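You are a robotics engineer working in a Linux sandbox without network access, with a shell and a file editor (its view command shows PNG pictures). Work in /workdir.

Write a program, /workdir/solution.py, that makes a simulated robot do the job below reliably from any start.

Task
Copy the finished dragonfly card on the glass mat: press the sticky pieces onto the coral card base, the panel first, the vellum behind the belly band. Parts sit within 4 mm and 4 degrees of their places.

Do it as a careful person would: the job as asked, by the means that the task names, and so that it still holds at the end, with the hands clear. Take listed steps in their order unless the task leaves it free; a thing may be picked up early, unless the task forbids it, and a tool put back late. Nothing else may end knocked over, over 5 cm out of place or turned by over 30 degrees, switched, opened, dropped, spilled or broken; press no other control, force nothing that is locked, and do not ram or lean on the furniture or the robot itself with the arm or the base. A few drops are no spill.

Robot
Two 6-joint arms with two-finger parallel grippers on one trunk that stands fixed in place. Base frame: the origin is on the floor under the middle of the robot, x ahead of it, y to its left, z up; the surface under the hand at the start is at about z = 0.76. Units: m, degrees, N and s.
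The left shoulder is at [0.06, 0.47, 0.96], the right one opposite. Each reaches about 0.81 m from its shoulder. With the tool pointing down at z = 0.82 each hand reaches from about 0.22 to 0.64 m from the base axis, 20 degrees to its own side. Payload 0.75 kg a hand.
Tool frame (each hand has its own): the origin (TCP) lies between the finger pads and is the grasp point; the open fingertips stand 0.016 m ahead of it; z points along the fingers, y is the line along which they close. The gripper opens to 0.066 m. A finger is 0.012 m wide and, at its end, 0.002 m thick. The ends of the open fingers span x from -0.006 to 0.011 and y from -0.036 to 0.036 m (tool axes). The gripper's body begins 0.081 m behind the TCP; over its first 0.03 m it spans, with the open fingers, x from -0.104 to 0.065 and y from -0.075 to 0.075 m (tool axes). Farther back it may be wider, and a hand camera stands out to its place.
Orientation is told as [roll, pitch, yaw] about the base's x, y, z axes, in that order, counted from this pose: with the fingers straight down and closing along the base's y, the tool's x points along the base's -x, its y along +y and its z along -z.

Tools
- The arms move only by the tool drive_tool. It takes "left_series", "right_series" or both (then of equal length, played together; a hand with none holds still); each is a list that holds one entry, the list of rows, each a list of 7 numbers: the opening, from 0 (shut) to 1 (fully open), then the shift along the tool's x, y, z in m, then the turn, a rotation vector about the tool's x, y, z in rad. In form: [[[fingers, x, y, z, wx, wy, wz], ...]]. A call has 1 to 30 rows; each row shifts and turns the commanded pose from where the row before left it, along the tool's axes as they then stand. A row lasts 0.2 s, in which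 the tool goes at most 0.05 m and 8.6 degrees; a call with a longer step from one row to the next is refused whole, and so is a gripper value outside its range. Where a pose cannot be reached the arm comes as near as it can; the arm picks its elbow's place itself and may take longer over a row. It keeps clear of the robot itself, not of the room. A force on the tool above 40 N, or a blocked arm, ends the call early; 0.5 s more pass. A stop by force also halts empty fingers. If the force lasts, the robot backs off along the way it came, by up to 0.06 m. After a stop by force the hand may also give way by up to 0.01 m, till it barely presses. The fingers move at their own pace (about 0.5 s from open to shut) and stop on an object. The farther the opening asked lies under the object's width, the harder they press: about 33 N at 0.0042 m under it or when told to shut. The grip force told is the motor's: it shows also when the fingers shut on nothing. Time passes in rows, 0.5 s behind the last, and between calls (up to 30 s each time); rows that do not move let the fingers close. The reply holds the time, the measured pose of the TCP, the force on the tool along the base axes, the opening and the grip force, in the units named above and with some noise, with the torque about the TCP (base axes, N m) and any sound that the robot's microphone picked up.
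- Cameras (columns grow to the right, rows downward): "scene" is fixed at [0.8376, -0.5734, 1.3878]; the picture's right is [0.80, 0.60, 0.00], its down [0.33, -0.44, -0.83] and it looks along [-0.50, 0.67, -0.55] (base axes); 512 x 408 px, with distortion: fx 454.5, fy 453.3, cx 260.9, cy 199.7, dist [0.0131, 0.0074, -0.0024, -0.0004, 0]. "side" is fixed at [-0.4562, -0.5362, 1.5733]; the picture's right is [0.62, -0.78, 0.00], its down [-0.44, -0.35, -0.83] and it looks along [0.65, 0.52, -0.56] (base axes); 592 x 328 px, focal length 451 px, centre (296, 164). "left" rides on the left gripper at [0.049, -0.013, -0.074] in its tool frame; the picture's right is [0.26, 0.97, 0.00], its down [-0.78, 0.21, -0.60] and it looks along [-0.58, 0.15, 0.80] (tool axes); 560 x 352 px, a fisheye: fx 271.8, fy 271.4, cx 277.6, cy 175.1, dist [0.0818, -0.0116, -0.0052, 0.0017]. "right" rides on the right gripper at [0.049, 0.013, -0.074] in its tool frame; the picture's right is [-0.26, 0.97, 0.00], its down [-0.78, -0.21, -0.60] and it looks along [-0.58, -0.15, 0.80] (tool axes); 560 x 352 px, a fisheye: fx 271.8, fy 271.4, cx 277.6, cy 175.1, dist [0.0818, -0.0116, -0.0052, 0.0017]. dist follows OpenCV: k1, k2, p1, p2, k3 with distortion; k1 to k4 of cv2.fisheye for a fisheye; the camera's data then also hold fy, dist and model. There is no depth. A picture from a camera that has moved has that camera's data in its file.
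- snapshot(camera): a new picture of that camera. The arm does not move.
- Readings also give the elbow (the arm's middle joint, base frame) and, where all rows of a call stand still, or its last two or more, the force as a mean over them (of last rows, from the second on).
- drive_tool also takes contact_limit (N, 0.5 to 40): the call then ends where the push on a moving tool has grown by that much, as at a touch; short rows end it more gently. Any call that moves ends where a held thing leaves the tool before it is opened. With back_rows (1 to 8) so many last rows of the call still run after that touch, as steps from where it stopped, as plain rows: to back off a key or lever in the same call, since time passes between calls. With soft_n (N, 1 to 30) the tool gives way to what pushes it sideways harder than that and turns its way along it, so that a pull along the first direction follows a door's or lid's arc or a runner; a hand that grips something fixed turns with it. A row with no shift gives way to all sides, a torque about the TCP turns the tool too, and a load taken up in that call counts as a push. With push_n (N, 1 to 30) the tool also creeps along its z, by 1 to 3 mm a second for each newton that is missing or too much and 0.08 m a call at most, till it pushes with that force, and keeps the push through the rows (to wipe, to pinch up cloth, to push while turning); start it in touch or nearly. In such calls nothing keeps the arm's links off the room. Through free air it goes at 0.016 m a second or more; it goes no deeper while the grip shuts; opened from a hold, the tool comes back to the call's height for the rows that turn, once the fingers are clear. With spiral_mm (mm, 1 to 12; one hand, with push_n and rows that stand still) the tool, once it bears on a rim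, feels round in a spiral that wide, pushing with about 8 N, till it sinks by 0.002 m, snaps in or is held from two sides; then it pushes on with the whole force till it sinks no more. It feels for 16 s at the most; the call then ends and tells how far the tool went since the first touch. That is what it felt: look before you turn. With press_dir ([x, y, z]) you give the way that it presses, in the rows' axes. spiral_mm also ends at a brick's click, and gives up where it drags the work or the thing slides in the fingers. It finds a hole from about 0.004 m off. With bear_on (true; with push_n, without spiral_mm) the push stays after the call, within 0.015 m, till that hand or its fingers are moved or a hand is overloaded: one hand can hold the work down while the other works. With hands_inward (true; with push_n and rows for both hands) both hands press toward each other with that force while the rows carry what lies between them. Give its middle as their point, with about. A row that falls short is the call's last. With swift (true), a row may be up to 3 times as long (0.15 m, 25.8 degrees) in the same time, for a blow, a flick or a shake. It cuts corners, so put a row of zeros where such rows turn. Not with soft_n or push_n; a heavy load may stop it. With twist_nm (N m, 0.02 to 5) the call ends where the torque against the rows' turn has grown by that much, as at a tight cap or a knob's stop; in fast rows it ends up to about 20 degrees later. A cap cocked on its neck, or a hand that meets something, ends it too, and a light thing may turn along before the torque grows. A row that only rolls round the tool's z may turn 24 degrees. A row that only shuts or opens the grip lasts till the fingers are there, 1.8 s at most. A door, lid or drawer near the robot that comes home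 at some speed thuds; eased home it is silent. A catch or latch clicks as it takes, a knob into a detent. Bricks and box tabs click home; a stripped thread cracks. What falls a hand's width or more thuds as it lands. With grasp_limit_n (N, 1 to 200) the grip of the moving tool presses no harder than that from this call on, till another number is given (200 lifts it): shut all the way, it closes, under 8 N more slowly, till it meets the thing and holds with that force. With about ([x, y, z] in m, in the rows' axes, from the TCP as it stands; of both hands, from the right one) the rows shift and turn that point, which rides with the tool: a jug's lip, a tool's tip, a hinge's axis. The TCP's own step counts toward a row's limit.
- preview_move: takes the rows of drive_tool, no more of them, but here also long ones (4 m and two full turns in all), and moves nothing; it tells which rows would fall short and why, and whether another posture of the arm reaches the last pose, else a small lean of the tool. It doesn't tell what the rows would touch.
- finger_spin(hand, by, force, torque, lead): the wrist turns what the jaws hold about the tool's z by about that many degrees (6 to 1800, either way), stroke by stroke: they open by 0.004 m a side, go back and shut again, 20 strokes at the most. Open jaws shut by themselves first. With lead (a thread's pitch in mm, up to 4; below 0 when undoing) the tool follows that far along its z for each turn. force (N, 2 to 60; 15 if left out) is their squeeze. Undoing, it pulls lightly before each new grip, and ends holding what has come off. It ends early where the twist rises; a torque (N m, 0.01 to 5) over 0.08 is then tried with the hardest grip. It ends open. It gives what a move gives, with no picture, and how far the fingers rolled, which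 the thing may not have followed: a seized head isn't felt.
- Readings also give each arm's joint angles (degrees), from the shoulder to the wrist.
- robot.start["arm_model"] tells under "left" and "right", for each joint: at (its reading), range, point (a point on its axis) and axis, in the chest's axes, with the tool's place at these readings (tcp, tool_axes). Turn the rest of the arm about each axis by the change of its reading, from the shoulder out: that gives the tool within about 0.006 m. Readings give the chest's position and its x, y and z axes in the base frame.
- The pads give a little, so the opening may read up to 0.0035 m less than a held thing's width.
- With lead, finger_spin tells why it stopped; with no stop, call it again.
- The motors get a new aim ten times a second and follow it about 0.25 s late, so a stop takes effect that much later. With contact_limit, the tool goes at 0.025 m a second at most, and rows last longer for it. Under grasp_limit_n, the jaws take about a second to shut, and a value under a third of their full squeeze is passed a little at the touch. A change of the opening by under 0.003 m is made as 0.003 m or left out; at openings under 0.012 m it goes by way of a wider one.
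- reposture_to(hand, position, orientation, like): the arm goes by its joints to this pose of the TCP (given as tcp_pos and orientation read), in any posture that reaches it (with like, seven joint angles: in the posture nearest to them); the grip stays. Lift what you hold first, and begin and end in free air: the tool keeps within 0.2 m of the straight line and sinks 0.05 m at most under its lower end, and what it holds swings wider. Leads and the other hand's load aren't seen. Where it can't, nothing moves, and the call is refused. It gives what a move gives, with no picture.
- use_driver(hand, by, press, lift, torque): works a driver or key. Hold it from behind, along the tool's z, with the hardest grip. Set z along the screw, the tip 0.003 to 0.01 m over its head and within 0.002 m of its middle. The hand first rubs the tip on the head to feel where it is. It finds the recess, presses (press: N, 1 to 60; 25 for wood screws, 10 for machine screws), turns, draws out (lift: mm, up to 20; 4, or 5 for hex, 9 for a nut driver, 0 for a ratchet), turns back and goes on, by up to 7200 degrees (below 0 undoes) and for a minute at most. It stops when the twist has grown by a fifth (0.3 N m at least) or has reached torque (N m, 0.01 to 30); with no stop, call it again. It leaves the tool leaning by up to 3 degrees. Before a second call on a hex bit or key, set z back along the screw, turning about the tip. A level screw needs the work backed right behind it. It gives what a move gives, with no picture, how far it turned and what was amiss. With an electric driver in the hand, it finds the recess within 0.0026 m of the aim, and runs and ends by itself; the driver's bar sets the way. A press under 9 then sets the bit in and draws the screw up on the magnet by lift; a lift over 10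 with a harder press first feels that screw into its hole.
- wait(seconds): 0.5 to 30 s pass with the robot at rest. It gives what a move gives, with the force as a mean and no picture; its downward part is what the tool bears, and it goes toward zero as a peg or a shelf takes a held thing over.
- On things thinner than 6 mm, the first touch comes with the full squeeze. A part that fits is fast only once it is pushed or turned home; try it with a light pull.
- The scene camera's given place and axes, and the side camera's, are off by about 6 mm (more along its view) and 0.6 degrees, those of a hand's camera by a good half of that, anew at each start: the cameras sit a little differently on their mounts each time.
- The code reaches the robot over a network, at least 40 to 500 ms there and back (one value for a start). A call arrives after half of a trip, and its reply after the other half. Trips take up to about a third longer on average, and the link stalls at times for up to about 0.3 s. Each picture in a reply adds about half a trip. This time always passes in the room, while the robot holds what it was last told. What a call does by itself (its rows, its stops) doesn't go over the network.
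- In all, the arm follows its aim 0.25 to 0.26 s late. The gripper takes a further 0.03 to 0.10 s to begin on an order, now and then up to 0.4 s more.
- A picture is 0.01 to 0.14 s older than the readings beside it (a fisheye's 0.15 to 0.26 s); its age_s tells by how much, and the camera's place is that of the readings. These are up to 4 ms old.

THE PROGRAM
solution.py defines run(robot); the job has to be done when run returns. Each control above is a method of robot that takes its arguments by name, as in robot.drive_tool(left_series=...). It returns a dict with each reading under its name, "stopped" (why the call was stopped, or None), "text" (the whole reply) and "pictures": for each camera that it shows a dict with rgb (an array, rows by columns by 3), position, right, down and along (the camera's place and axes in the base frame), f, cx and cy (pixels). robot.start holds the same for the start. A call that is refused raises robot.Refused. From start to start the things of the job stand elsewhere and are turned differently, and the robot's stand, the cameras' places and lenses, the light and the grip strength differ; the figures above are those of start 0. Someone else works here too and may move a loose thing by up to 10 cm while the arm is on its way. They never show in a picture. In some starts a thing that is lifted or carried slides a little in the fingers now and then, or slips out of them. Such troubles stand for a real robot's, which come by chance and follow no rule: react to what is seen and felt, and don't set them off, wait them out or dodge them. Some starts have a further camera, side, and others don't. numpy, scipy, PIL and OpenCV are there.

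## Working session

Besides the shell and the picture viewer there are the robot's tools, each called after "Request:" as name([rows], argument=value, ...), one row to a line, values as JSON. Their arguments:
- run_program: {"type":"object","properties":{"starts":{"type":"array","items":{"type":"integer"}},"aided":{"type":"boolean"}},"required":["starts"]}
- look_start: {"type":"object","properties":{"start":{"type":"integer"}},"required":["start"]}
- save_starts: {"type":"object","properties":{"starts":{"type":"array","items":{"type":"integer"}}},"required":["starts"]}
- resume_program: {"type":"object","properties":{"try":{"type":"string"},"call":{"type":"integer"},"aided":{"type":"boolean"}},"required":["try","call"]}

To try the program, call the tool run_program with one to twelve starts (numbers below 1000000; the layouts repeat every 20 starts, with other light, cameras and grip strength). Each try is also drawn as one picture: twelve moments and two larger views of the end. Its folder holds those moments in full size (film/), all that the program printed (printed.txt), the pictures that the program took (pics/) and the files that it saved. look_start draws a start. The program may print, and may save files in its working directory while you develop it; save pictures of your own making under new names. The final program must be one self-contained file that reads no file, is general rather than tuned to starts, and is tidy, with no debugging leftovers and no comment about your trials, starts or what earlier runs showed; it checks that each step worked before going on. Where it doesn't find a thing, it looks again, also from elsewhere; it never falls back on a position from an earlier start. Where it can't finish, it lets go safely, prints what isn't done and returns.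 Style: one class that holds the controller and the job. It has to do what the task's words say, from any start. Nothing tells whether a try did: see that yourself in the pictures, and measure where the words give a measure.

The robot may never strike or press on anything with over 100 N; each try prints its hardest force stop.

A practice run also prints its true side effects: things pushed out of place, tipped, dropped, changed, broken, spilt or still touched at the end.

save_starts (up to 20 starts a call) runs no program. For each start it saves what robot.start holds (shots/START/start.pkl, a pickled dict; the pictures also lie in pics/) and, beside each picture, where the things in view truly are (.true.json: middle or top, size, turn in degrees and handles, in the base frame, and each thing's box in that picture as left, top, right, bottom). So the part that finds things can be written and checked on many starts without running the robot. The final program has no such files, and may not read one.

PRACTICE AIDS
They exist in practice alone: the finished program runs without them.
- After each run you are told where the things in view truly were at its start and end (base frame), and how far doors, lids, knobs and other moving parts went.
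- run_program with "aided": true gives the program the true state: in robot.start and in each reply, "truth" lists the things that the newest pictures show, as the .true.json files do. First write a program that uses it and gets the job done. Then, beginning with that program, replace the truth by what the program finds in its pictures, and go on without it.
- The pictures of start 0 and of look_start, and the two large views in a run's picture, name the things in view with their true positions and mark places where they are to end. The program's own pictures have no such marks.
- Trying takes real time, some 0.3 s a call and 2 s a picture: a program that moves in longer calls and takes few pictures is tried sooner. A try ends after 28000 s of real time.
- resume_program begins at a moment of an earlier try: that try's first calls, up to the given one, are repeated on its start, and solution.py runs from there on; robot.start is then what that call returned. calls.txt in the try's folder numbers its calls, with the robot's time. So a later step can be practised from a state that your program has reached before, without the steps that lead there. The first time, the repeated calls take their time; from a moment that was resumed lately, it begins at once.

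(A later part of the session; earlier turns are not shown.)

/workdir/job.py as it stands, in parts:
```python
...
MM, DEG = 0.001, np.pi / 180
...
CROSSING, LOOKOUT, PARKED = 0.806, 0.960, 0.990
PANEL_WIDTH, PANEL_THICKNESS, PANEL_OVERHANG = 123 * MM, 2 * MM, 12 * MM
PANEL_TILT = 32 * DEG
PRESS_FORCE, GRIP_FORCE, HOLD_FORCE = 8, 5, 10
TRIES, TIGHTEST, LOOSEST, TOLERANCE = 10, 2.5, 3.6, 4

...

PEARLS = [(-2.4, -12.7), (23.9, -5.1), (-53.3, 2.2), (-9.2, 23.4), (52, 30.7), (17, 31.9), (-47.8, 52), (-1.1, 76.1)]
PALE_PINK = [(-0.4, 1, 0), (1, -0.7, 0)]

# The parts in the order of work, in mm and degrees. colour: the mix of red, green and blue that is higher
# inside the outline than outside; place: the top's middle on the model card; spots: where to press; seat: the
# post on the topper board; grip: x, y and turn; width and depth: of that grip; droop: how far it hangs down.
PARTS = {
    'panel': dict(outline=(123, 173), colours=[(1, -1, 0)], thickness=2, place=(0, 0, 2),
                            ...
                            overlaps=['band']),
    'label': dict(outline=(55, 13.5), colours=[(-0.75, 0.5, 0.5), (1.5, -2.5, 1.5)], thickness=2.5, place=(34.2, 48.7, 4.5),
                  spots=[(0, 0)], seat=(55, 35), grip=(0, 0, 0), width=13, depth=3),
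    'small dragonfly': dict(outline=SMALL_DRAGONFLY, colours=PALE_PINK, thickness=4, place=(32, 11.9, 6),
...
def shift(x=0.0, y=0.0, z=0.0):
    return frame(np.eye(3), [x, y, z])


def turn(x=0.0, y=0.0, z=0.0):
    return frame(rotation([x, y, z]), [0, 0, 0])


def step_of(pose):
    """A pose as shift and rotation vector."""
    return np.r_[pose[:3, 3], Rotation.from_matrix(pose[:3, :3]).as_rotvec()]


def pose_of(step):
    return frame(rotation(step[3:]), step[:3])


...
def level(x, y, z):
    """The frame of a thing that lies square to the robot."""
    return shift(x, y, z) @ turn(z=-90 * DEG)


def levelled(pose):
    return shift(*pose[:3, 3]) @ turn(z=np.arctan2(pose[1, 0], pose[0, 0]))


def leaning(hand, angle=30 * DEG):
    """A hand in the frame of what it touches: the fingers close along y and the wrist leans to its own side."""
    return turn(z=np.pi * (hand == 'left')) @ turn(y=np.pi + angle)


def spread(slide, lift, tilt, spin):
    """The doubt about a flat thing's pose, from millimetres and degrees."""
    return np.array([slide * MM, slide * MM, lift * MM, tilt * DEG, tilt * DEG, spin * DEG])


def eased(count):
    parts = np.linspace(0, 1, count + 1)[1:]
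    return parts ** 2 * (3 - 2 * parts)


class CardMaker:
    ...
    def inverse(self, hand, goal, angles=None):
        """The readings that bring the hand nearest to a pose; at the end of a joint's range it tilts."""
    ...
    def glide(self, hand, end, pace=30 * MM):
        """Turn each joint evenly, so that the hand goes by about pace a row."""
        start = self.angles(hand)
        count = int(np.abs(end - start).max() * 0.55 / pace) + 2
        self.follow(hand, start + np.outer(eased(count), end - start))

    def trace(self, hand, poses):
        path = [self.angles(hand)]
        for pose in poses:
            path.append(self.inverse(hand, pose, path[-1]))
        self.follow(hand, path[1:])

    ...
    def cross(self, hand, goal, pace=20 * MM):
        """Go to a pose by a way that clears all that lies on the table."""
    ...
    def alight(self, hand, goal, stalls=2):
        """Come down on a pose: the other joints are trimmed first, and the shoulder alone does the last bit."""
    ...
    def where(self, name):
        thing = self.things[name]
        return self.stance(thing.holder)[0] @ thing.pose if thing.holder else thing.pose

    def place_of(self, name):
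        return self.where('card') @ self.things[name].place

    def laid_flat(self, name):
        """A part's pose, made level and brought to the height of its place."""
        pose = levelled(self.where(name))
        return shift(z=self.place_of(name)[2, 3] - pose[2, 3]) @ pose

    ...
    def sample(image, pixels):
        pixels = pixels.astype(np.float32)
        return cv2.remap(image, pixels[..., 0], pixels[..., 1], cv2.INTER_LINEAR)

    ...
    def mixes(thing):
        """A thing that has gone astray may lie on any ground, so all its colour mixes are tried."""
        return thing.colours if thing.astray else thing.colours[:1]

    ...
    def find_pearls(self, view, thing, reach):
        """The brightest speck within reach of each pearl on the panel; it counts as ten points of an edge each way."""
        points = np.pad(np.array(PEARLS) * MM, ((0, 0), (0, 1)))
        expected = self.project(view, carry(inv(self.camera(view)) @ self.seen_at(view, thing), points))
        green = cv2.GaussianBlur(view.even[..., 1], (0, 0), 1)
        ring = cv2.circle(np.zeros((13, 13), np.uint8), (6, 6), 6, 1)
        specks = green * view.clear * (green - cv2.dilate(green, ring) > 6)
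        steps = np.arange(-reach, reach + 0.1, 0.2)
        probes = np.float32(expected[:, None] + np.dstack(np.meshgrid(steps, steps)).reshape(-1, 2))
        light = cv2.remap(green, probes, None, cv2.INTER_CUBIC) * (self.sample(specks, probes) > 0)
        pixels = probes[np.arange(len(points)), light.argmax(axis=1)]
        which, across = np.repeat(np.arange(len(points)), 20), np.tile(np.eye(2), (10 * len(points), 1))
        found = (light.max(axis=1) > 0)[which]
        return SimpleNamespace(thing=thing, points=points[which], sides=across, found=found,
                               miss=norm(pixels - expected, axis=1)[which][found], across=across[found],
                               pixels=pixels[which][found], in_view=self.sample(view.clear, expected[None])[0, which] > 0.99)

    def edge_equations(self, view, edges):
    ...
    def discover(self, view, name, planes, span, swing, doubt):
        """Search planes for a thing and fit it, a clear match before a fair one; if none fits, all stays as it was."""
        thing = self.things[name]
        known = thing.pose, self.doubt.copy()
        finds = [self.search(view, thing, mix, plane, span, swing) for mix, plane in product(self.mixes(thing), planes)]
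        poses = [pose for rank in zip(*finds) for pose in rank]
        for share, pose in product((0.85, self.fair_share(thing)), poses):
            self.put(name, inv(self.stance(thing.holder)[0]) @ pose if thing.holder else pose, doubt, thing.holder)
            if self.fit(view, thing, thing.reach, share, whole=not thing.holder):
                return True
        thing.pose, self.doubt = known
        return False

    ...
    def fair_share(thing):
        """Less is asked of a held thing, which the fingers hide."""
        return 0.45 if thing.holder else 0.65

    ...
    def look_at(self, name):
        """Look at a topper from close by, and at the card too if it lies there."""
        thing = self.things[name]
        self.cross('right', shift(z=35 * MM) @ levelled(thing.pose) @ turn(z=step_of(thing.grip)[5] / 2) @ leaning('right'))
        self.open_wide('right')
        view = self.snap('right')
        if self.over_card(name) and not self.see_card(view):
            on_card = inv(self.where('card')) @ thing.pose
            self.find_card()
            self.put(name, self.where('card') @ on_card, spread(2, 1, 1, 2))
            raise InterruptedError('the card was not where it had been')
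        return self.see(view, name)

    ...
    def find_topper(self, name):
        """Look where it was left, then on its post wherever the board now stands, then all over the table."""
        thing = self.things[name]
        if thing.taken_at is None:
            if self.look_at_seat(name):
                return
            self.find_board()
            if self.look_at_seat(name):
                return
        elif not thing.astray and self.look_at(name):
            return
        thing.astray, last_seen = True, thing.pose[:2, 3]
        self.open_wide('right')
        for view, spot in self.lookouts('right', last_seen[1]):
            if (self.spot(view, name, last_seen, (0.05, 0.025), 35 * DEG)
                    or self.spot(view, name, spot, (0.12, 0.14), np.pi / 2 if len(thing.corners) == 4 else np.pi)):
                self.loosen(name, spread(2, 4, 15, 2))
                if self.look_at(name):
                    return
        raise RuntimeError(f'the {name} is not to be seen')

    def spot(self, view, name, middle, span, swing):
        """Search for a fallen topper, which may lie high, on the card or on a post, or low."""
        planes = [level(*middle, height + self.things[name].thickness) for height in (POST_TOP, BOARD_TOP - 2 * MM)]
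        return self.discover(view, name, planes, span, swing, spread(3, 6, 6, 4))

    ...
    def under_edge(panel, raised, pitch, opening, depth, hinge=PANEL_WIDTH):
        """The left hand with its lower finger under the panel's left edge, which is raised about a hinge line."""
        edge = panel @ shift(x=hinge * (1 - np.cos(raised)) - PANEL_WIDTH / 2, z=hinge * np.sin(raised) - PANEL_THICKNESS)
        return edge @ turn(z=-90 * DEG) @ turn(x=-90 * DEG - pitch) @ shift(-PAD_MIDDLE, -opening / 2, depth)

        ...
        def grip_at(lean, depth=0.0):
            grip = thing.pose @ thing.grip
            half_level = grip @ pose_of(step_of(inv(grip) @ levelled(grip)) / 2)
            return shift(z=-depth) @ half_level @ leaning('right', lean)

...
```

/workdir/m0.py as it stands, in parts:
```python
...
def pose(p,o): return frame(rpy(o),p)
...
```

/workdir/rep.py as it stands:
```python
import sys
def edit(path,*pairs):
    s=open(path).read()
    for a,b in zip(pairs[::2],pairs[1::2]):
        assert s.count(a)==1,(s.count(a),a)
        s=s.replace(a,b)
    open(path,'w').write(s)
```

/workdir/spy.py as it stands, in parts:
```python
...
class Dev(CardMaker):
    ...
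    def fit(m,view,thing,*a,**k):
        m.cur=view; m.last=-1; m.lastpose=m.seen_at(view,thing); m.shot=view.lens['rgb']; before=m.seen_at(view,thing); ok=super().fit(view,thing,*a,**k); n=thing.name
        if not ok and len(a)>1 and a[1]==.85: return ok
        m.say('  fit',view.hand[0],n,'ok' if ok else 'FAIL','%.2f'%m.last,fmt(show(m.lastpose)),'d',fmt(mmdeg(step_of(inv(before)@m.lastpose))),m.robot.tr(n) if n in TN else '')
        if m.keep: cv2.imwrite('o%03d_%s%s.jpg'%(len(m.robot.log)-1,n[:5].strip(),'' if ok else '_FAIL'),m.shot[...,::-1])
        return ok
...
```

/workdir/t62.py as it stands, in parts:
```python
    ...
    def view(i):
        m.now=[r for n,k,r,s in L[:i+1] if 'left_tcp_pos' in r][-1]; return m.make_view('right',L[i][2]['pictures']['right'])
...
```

View /workdir/v/a.png

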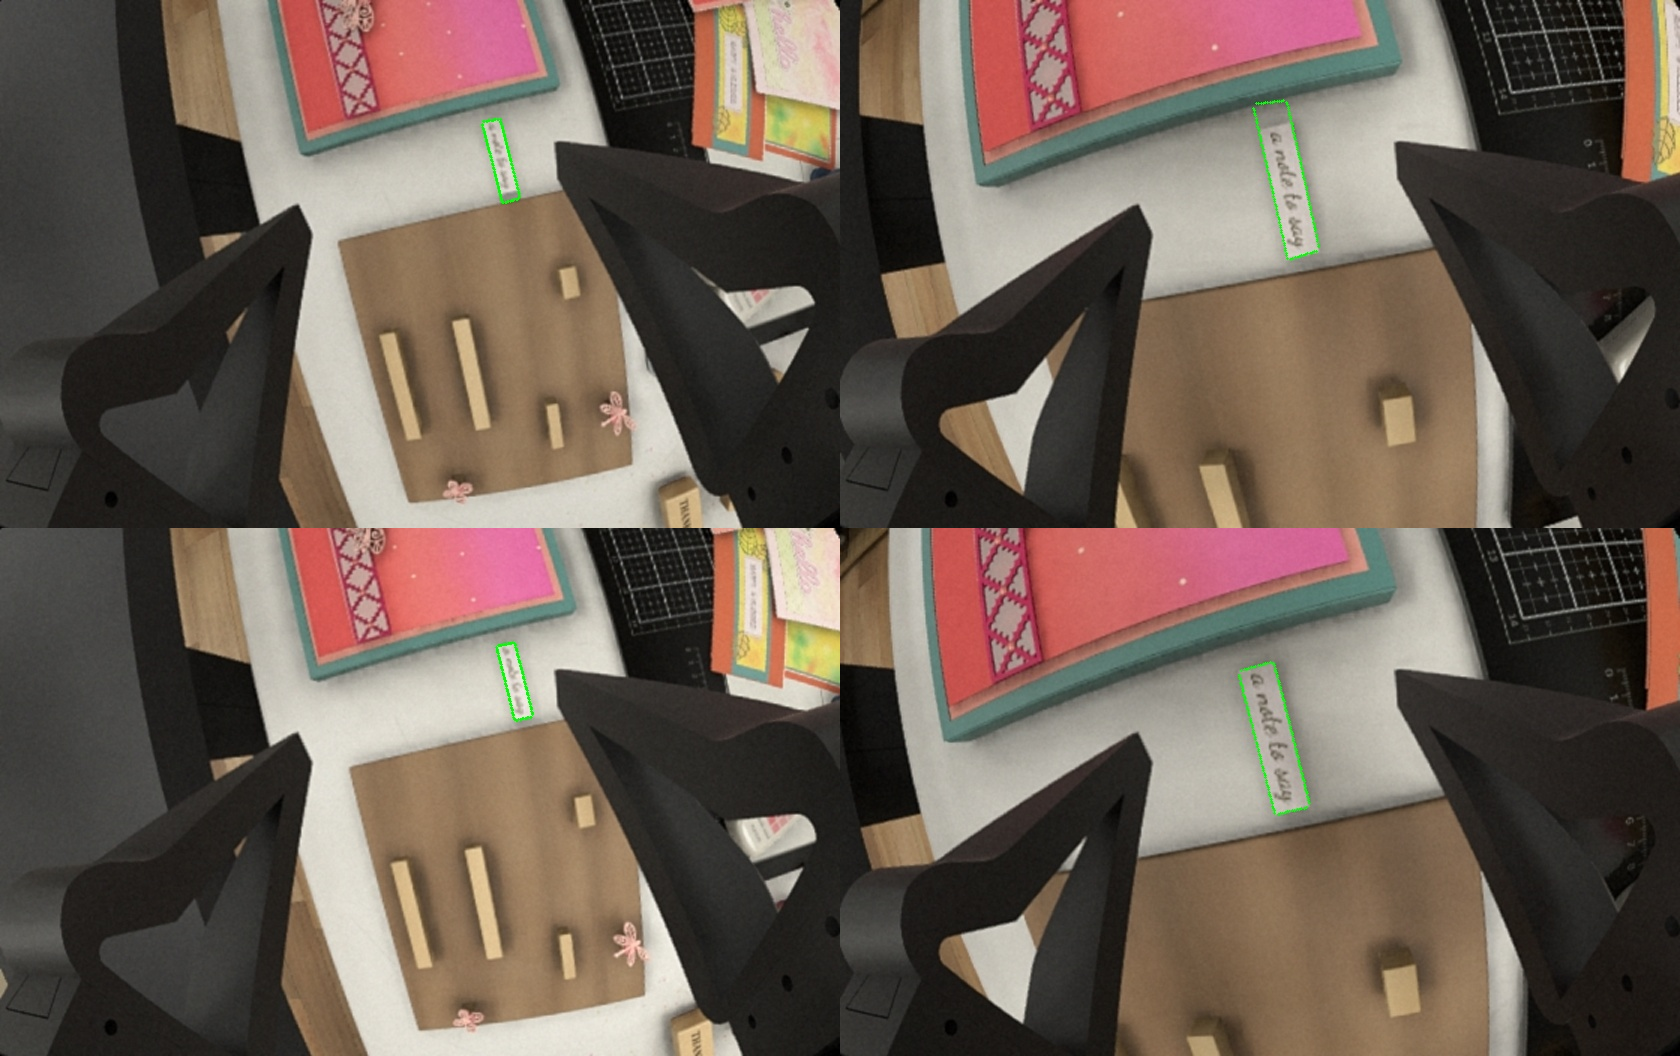

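```bash
cd /workdir && python - <<'EOF'
from rep import edit
edit('job.py',
"product((0.85, self.fair_share(thing)), poses)","product((0.95, 0.85, self.fair_share(thing)), poses)",
"TRIES, TIGHTEST, LOOSEST, TOLERANCE = 10, 2.5, 3.6, 4","TRIES, TIGHTEST, LOOSEST, TOLERANCE = 14, 2.5, 3.6, 4",
"""            if (self.spot(view, name, last_seen, (0.05, 0.025), 35 * DEG)
                    or self.spot(view, name, spot, (0.12, 0.14), np.pi / 2 if len(thing.corners) == 4 else np.pi)):
""","""            if (self.find_fallen(view, name, last_seen, (0.05, 0.025), 35 * DEG)
                    or self.find_fallen(view, name, spot, (0.12, 0.14), any_turn)):
""",
"""        thing.astray, last_seen = True, thing.pose[:2, 3]
""","""        thing.astray, last_seen = True, thing.pose[:2, 3]
        any_turn = np.pi / 2 if len(thing.corners) == 4 else np.pi
""",
"    def spot(self, view, name, middle, span, swing):","    def find_fallen(self, view, name, middle, span, swing):",
"""PEARLS = [(-2.4, -12.7), (23.9, -5.1), (-53.3, 2.2), (-9.2, 23.4), (52, 30.7), (17, 31.9), (-47.8, 52), (-1.1, 76.1)]
PALE_PINK = [(-0.4, 1, 0), (1, -0.7, 0)]

# The parts in the order of work, in mm and degrees. colour: the mix of red, green and blue that is higher
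# inside the outline than outside; place: the top's middle on the model card; spots: where to press; seat: the
# post on the topper board; grip: x, y and turn; width and depth: of that grip; droop: how far it hangs down.
PARTS = {""","""# The pearls on the panel, in mm from its middle.
PEARLS = [(-2.4, -12.7), (23.9, -5.1), (-53.3, 2.2), (-9.2, 23.4), (52, 30.7), (17, 31.9), (-47.8, 52), (-1.1, 76.1)]

# The parts in the order of work, in mm and degrees. colours: mixes of red, green and blue that are higher inside
# the outline than outside; place: the top's middle on the model card; spots: where to press; seat: the post on
# the topper board; grip: x, y and turn; width and depth: of that grip; droop: how far it hangs down when held;
# overlaps: the patterned parts that it comes to lie on.
PALE_PINK = [(-0.4, 1, 0), (1, -0.7, 0)]
PARTS = {""",
"""    'label': dict(outline=(55, 13.5), colours=[(-0.75, 0.5, 0.5), (1.5, -2.5, 1.5)], thickness=2.5, place=(34.2, 48.7, 4.5),
                  spots=[(0, 0)], seat""","""    'label': dict(outline=(55, 13.5), colours=[(-0.75, 0.5, 0.5), (1.5, -2.5, 1.5)], thickness=2.5,
                  place=(34.2, 48.7, 4.5), spots=[(0, 0)], seat""")
EOF
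sed -i 's/m\.spot(/m.find_fallen(/' t78.py t82.py; sed -i 's/a\[1\]==.85/a[1]>=.85/' spy.py
awk 'length>120{print FILENAME": "FNR": "length": "$0}' job.py
```

```text
job.py: 463: 123:         return np.all(np.abs(inv(self.where('card')) @ self.where(name))[:2, 3] < self.things['card'].corners[0] + 12 * MM)
job.py: 542: 126:         profile = sum(self.sample(view.even, probes + side * ahead[:, None]) for side in (-1, 0, 1)) @ self.mixes(thing).T / 3
job.py: 574: 125:                                pixels=pixels[which][found], in_view=self.sample(view.clear, expected[None])[0, which] > 0.99)
job.py: 770: 124:                 or self.discover(view, name, [self.where(name)], (span, span), swing * DEG, spread(2, 0.7 * tilt, tilt, 3)))
job.py: 775: 124:         self.cross('right', shift(z=35 * MM) @ levelled(thing.pose) @ turn(z=step_of(thing.grip)[5] / 2) @ leaning('right'))
job.py: 821: 122:         edge = panel @ shift(x=hinge * (1 - np.cos(raised)) - PANEL_WIDTH / 2, z=hinge * np.sin(raised) - PANEL_THICKNESS)
job.py: 844: 124:         self.glide('left', self.inverse('left', shift(0, 0.02, 0.07) @ self.under_edge(panel, 0, 40 * DEG, opening, depth)))
job.py: 851: 125:         self.trace('left', [self.under_edge(panel, part * 18 * DEG, PANEL_TILT, opening, depth, hinge) for part in eased(9)])
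job.py: 903: 123:             self.allowance = self.allowance @ pose_of(0.7 * step_of(inv(self.laid_flat('panel')) @ self.place_of('panel')))
job.py: 959: 123:         self.alight('right', grip_at(lean, thing.depth if on_post else thing.thickness + 0.5 * MM), stalls=2 + 2 * on_post)
job.py: 1050: 128:         self.glide(hand, self.inverse(hand, level(0.38, self.where('card')[1, 3] + 0.04 + side * 0.24, PARKED) @ leaning(hand)))
```

```bash
cd /workdir && python - <<'EOF'
from rep import edit
edit('job.py',
"""        return np.all(np.abs(inv(self.where('card')) @ self.where(name))[:2, 3] < self.things['card'].corners[0] + 12 * MM)
""","""        middle = (inv(self.where('card')) @ self.where(name))[:2, 3]
        return np.all(np.abs(middle) < self.things['card'].corners[0] + 12 * MM)
""",
"""        profile = sum(self.sample(view.even, probes + side * ahead[:, None]) for side in (-1, 0, 1)) @ self.mixes(thing).T / 3
""","""        colours = sum(self.sample(view.even, probes + side * ahead[:, None]) for side in (-1, 0, 1)) / 3
        profile = colours @ self.mixes(thing).T
""",
"""        found = (light.max(axis=1) > 0)[which]
        return SimpleNamespace(thing=thing, points=points[which], sides=across, found=found,
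                               miss=norm(pixels - expected, axis=1)[which][found], across=across[found],
                               pixels=pixels[which][found], in_view=self.sample(view.clear, expected[None])[0, which] > 0.99)
""","""        found, in_view = (light.max(axis=1) > 0)[which], self.sample(view.clear, expected[None])[0, which] > 0.99
        return SimpleNamespace(thing=thing, points=points[which], sides=across, found=found,
                               miss=norm(pixels - expected, axis=1)[which][found], across=across[found],
                               pixels=pixels[which][found], in_view=in_view)
""",
"""                or self.discover(view, name, [self.where(name)], (span, span), swing * DEG, spread(2, 0.7 * tilt, tilt, 3)))
""","""                or self.discover(view, name, [self.where(name)], (span, span), swing * DEG,
                                 spread(2, 0.7 * tilt, tilt, 3)))
""",
"""        self.cross('right', shift(z=35 * MM) @ levelled(thing.pose) @ turn(z=step_of(thing.grip)[5] / 2) @ leaning('right'))
""","""        above = shift(z=35 * MM) @ levelled(thing.pose) @ turn(z=step_of(thing.grip)[5] / 2)
        self.cross('right', above @ leaning('right'))
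""",
"""        edge = panel @ shift(x=hinge * (1 - np.cos(raised)) - PANEL_WIDTH / 2, z=hinge * np.sin(raised) - PANEL_THICKNESS)
""","""        inward, upward = hinge * (1 - np.cos(raised)), hinge * np.sin(raised)
        edge = panel @ shift(x=inward - PANEL_WIDTH / 2, z=upward - PANEL_THICKNESS)
""",
"""        self.glide('left', self.inverse('left', shift(0, 0.02, 0.07) @ self.under_edge(panel, 0, 40 * DEG, opening, depth)))
""","""        beside = shift(0, 0.02, 0.07) @ self.under_edge(panel, 0, 40 * DEG, opening, depth)
        self.glide('left', self.inverse('left', beside))
""",
"""        self.trace('left', [self.under_edge(panel, part * 18 * DEG, PANEL_TILT, opening, depth, hinge) for part in eased(9)])
""","""        self.trace('left', [self.under_edge(panel, raised, PANEL_TILT, opening, depth, hinge)
                            for raised in eased(9) * 18 * DEG])
""",
"""            self.allowance = self.allowance @ pose_of(0.7 * step_of(inv(self.laid_flat('panel')) @ self.place_of('panel')))
""","""            miss = step_of(inv(self.laid_flat('panel')) @ self.place_of('panel'))
            self.allowance = self.allowance @ pose_of(0.7 * miss)
""",
"""        self.alight('right', grip_at(lean, thing.depth if on_post else thing.thickness + 0.5 * MM), stalls=2 + 2 * on_post)
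""","""        depth = thing.depth if on_post else thing.thickness + 0.5 * MM
        self.alight('right', grip_at(lean, depth), stalls=4 if on_post else 2)
""",
"""        self.glide(hand, self.inverse(hand, level(0.38, self.where('card')[1, 3] + 0.04 + side * 0.24, PARKED) @ leaning(hand)))
""","""        aside = level(0.38, self.where('card')[1, 3] + 0.04 + side * 0.24, PARKED)
        self.glide(hand, self.inverse(hand, aside @ leaning(hand)))
""",
'''"""Look at a topper from close by, and at the card too if it lies there."""''','''"""Look at a part from close by, and at the card too if it lies there."""''')
EOF
awk 'length>120{print FILENAME": "FNR": "length}' job.py; python -c "import job"; cp job.py job_v11.py; cp job.py solution.py; (time python t82.py) 2>&1 | tail -6 | cut -c1-900
```

```text
[(('band', 'H', 'miss'), 1), (('band', 'H', 'ok'), 30), (('band', 'L', 'BAD'), 1), (('band', 'L', 'miss'), 2), (('band', 'L', 'ok'), 23), (('butte', 'H', 'miss'), 2), (('butte', 'H', 'ok'), 16), (('butte', 'L', 'miss'), 3), (('butte', 'L', 'ok'), 16), (('large', 'H', 'miss'), 1), (('large', 'H', 'ok'), 23), (('large', 'L', 'miss'), 2), (('large', 'L', 'ok'), 28), (('small', 'H', 'miss'), 3), (('small', 'H', 'ok'), 18), (('small', 'L', 'miss'), 9), (('small', 'L', 'ok'), 13)]
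[('band', 'L', 'BAD', '5_start23', 335, 96, np.float64(0.795)), ('band', 'L', 'miss', '5_start23', 357, 175, np.float64(0.785)), ('band', 'H', 'miss', '5_start23', 366, 127, np.float64(0.951)), ('band', 'L', 'miss', '5_start23', 368, 120, np.float64(0.798)), ('large', 'L', 'miss', '5_start28', 355, 49, np.float64(0.783)), ('large', 'H', 'miss', '5_start28', 357, 49, np.float64(0.783)), ('butte', 'L', 'miss', '6_start34', 301, 40, np.float64(0.774)), ('butte', 'L', 'miss', '6_start36', 99, 38, np.float64(0.775)), ('small', 'L', 'miss', '6_start36', 174, 35, np.float64(0.778)), ('small', 'L', 'miss', '6_start37', 129, 0, np.float64(0.77)), ('butte', 'H', 'miss', '6_start41', 163, 78, np.float64(0.778)), ('small', 'L', 'miss', '6_start42', 91, 22, np.float64(0.775)), ('small', 'H', 'miss', '6_start43', 185, 41, np.float64(0.78)), ('small', 'L', 'miss', '6_start43', 191, 41, np.float64(0.78)

real	0m58.687s
user	1m47.965s
sys	0m0.959s
```

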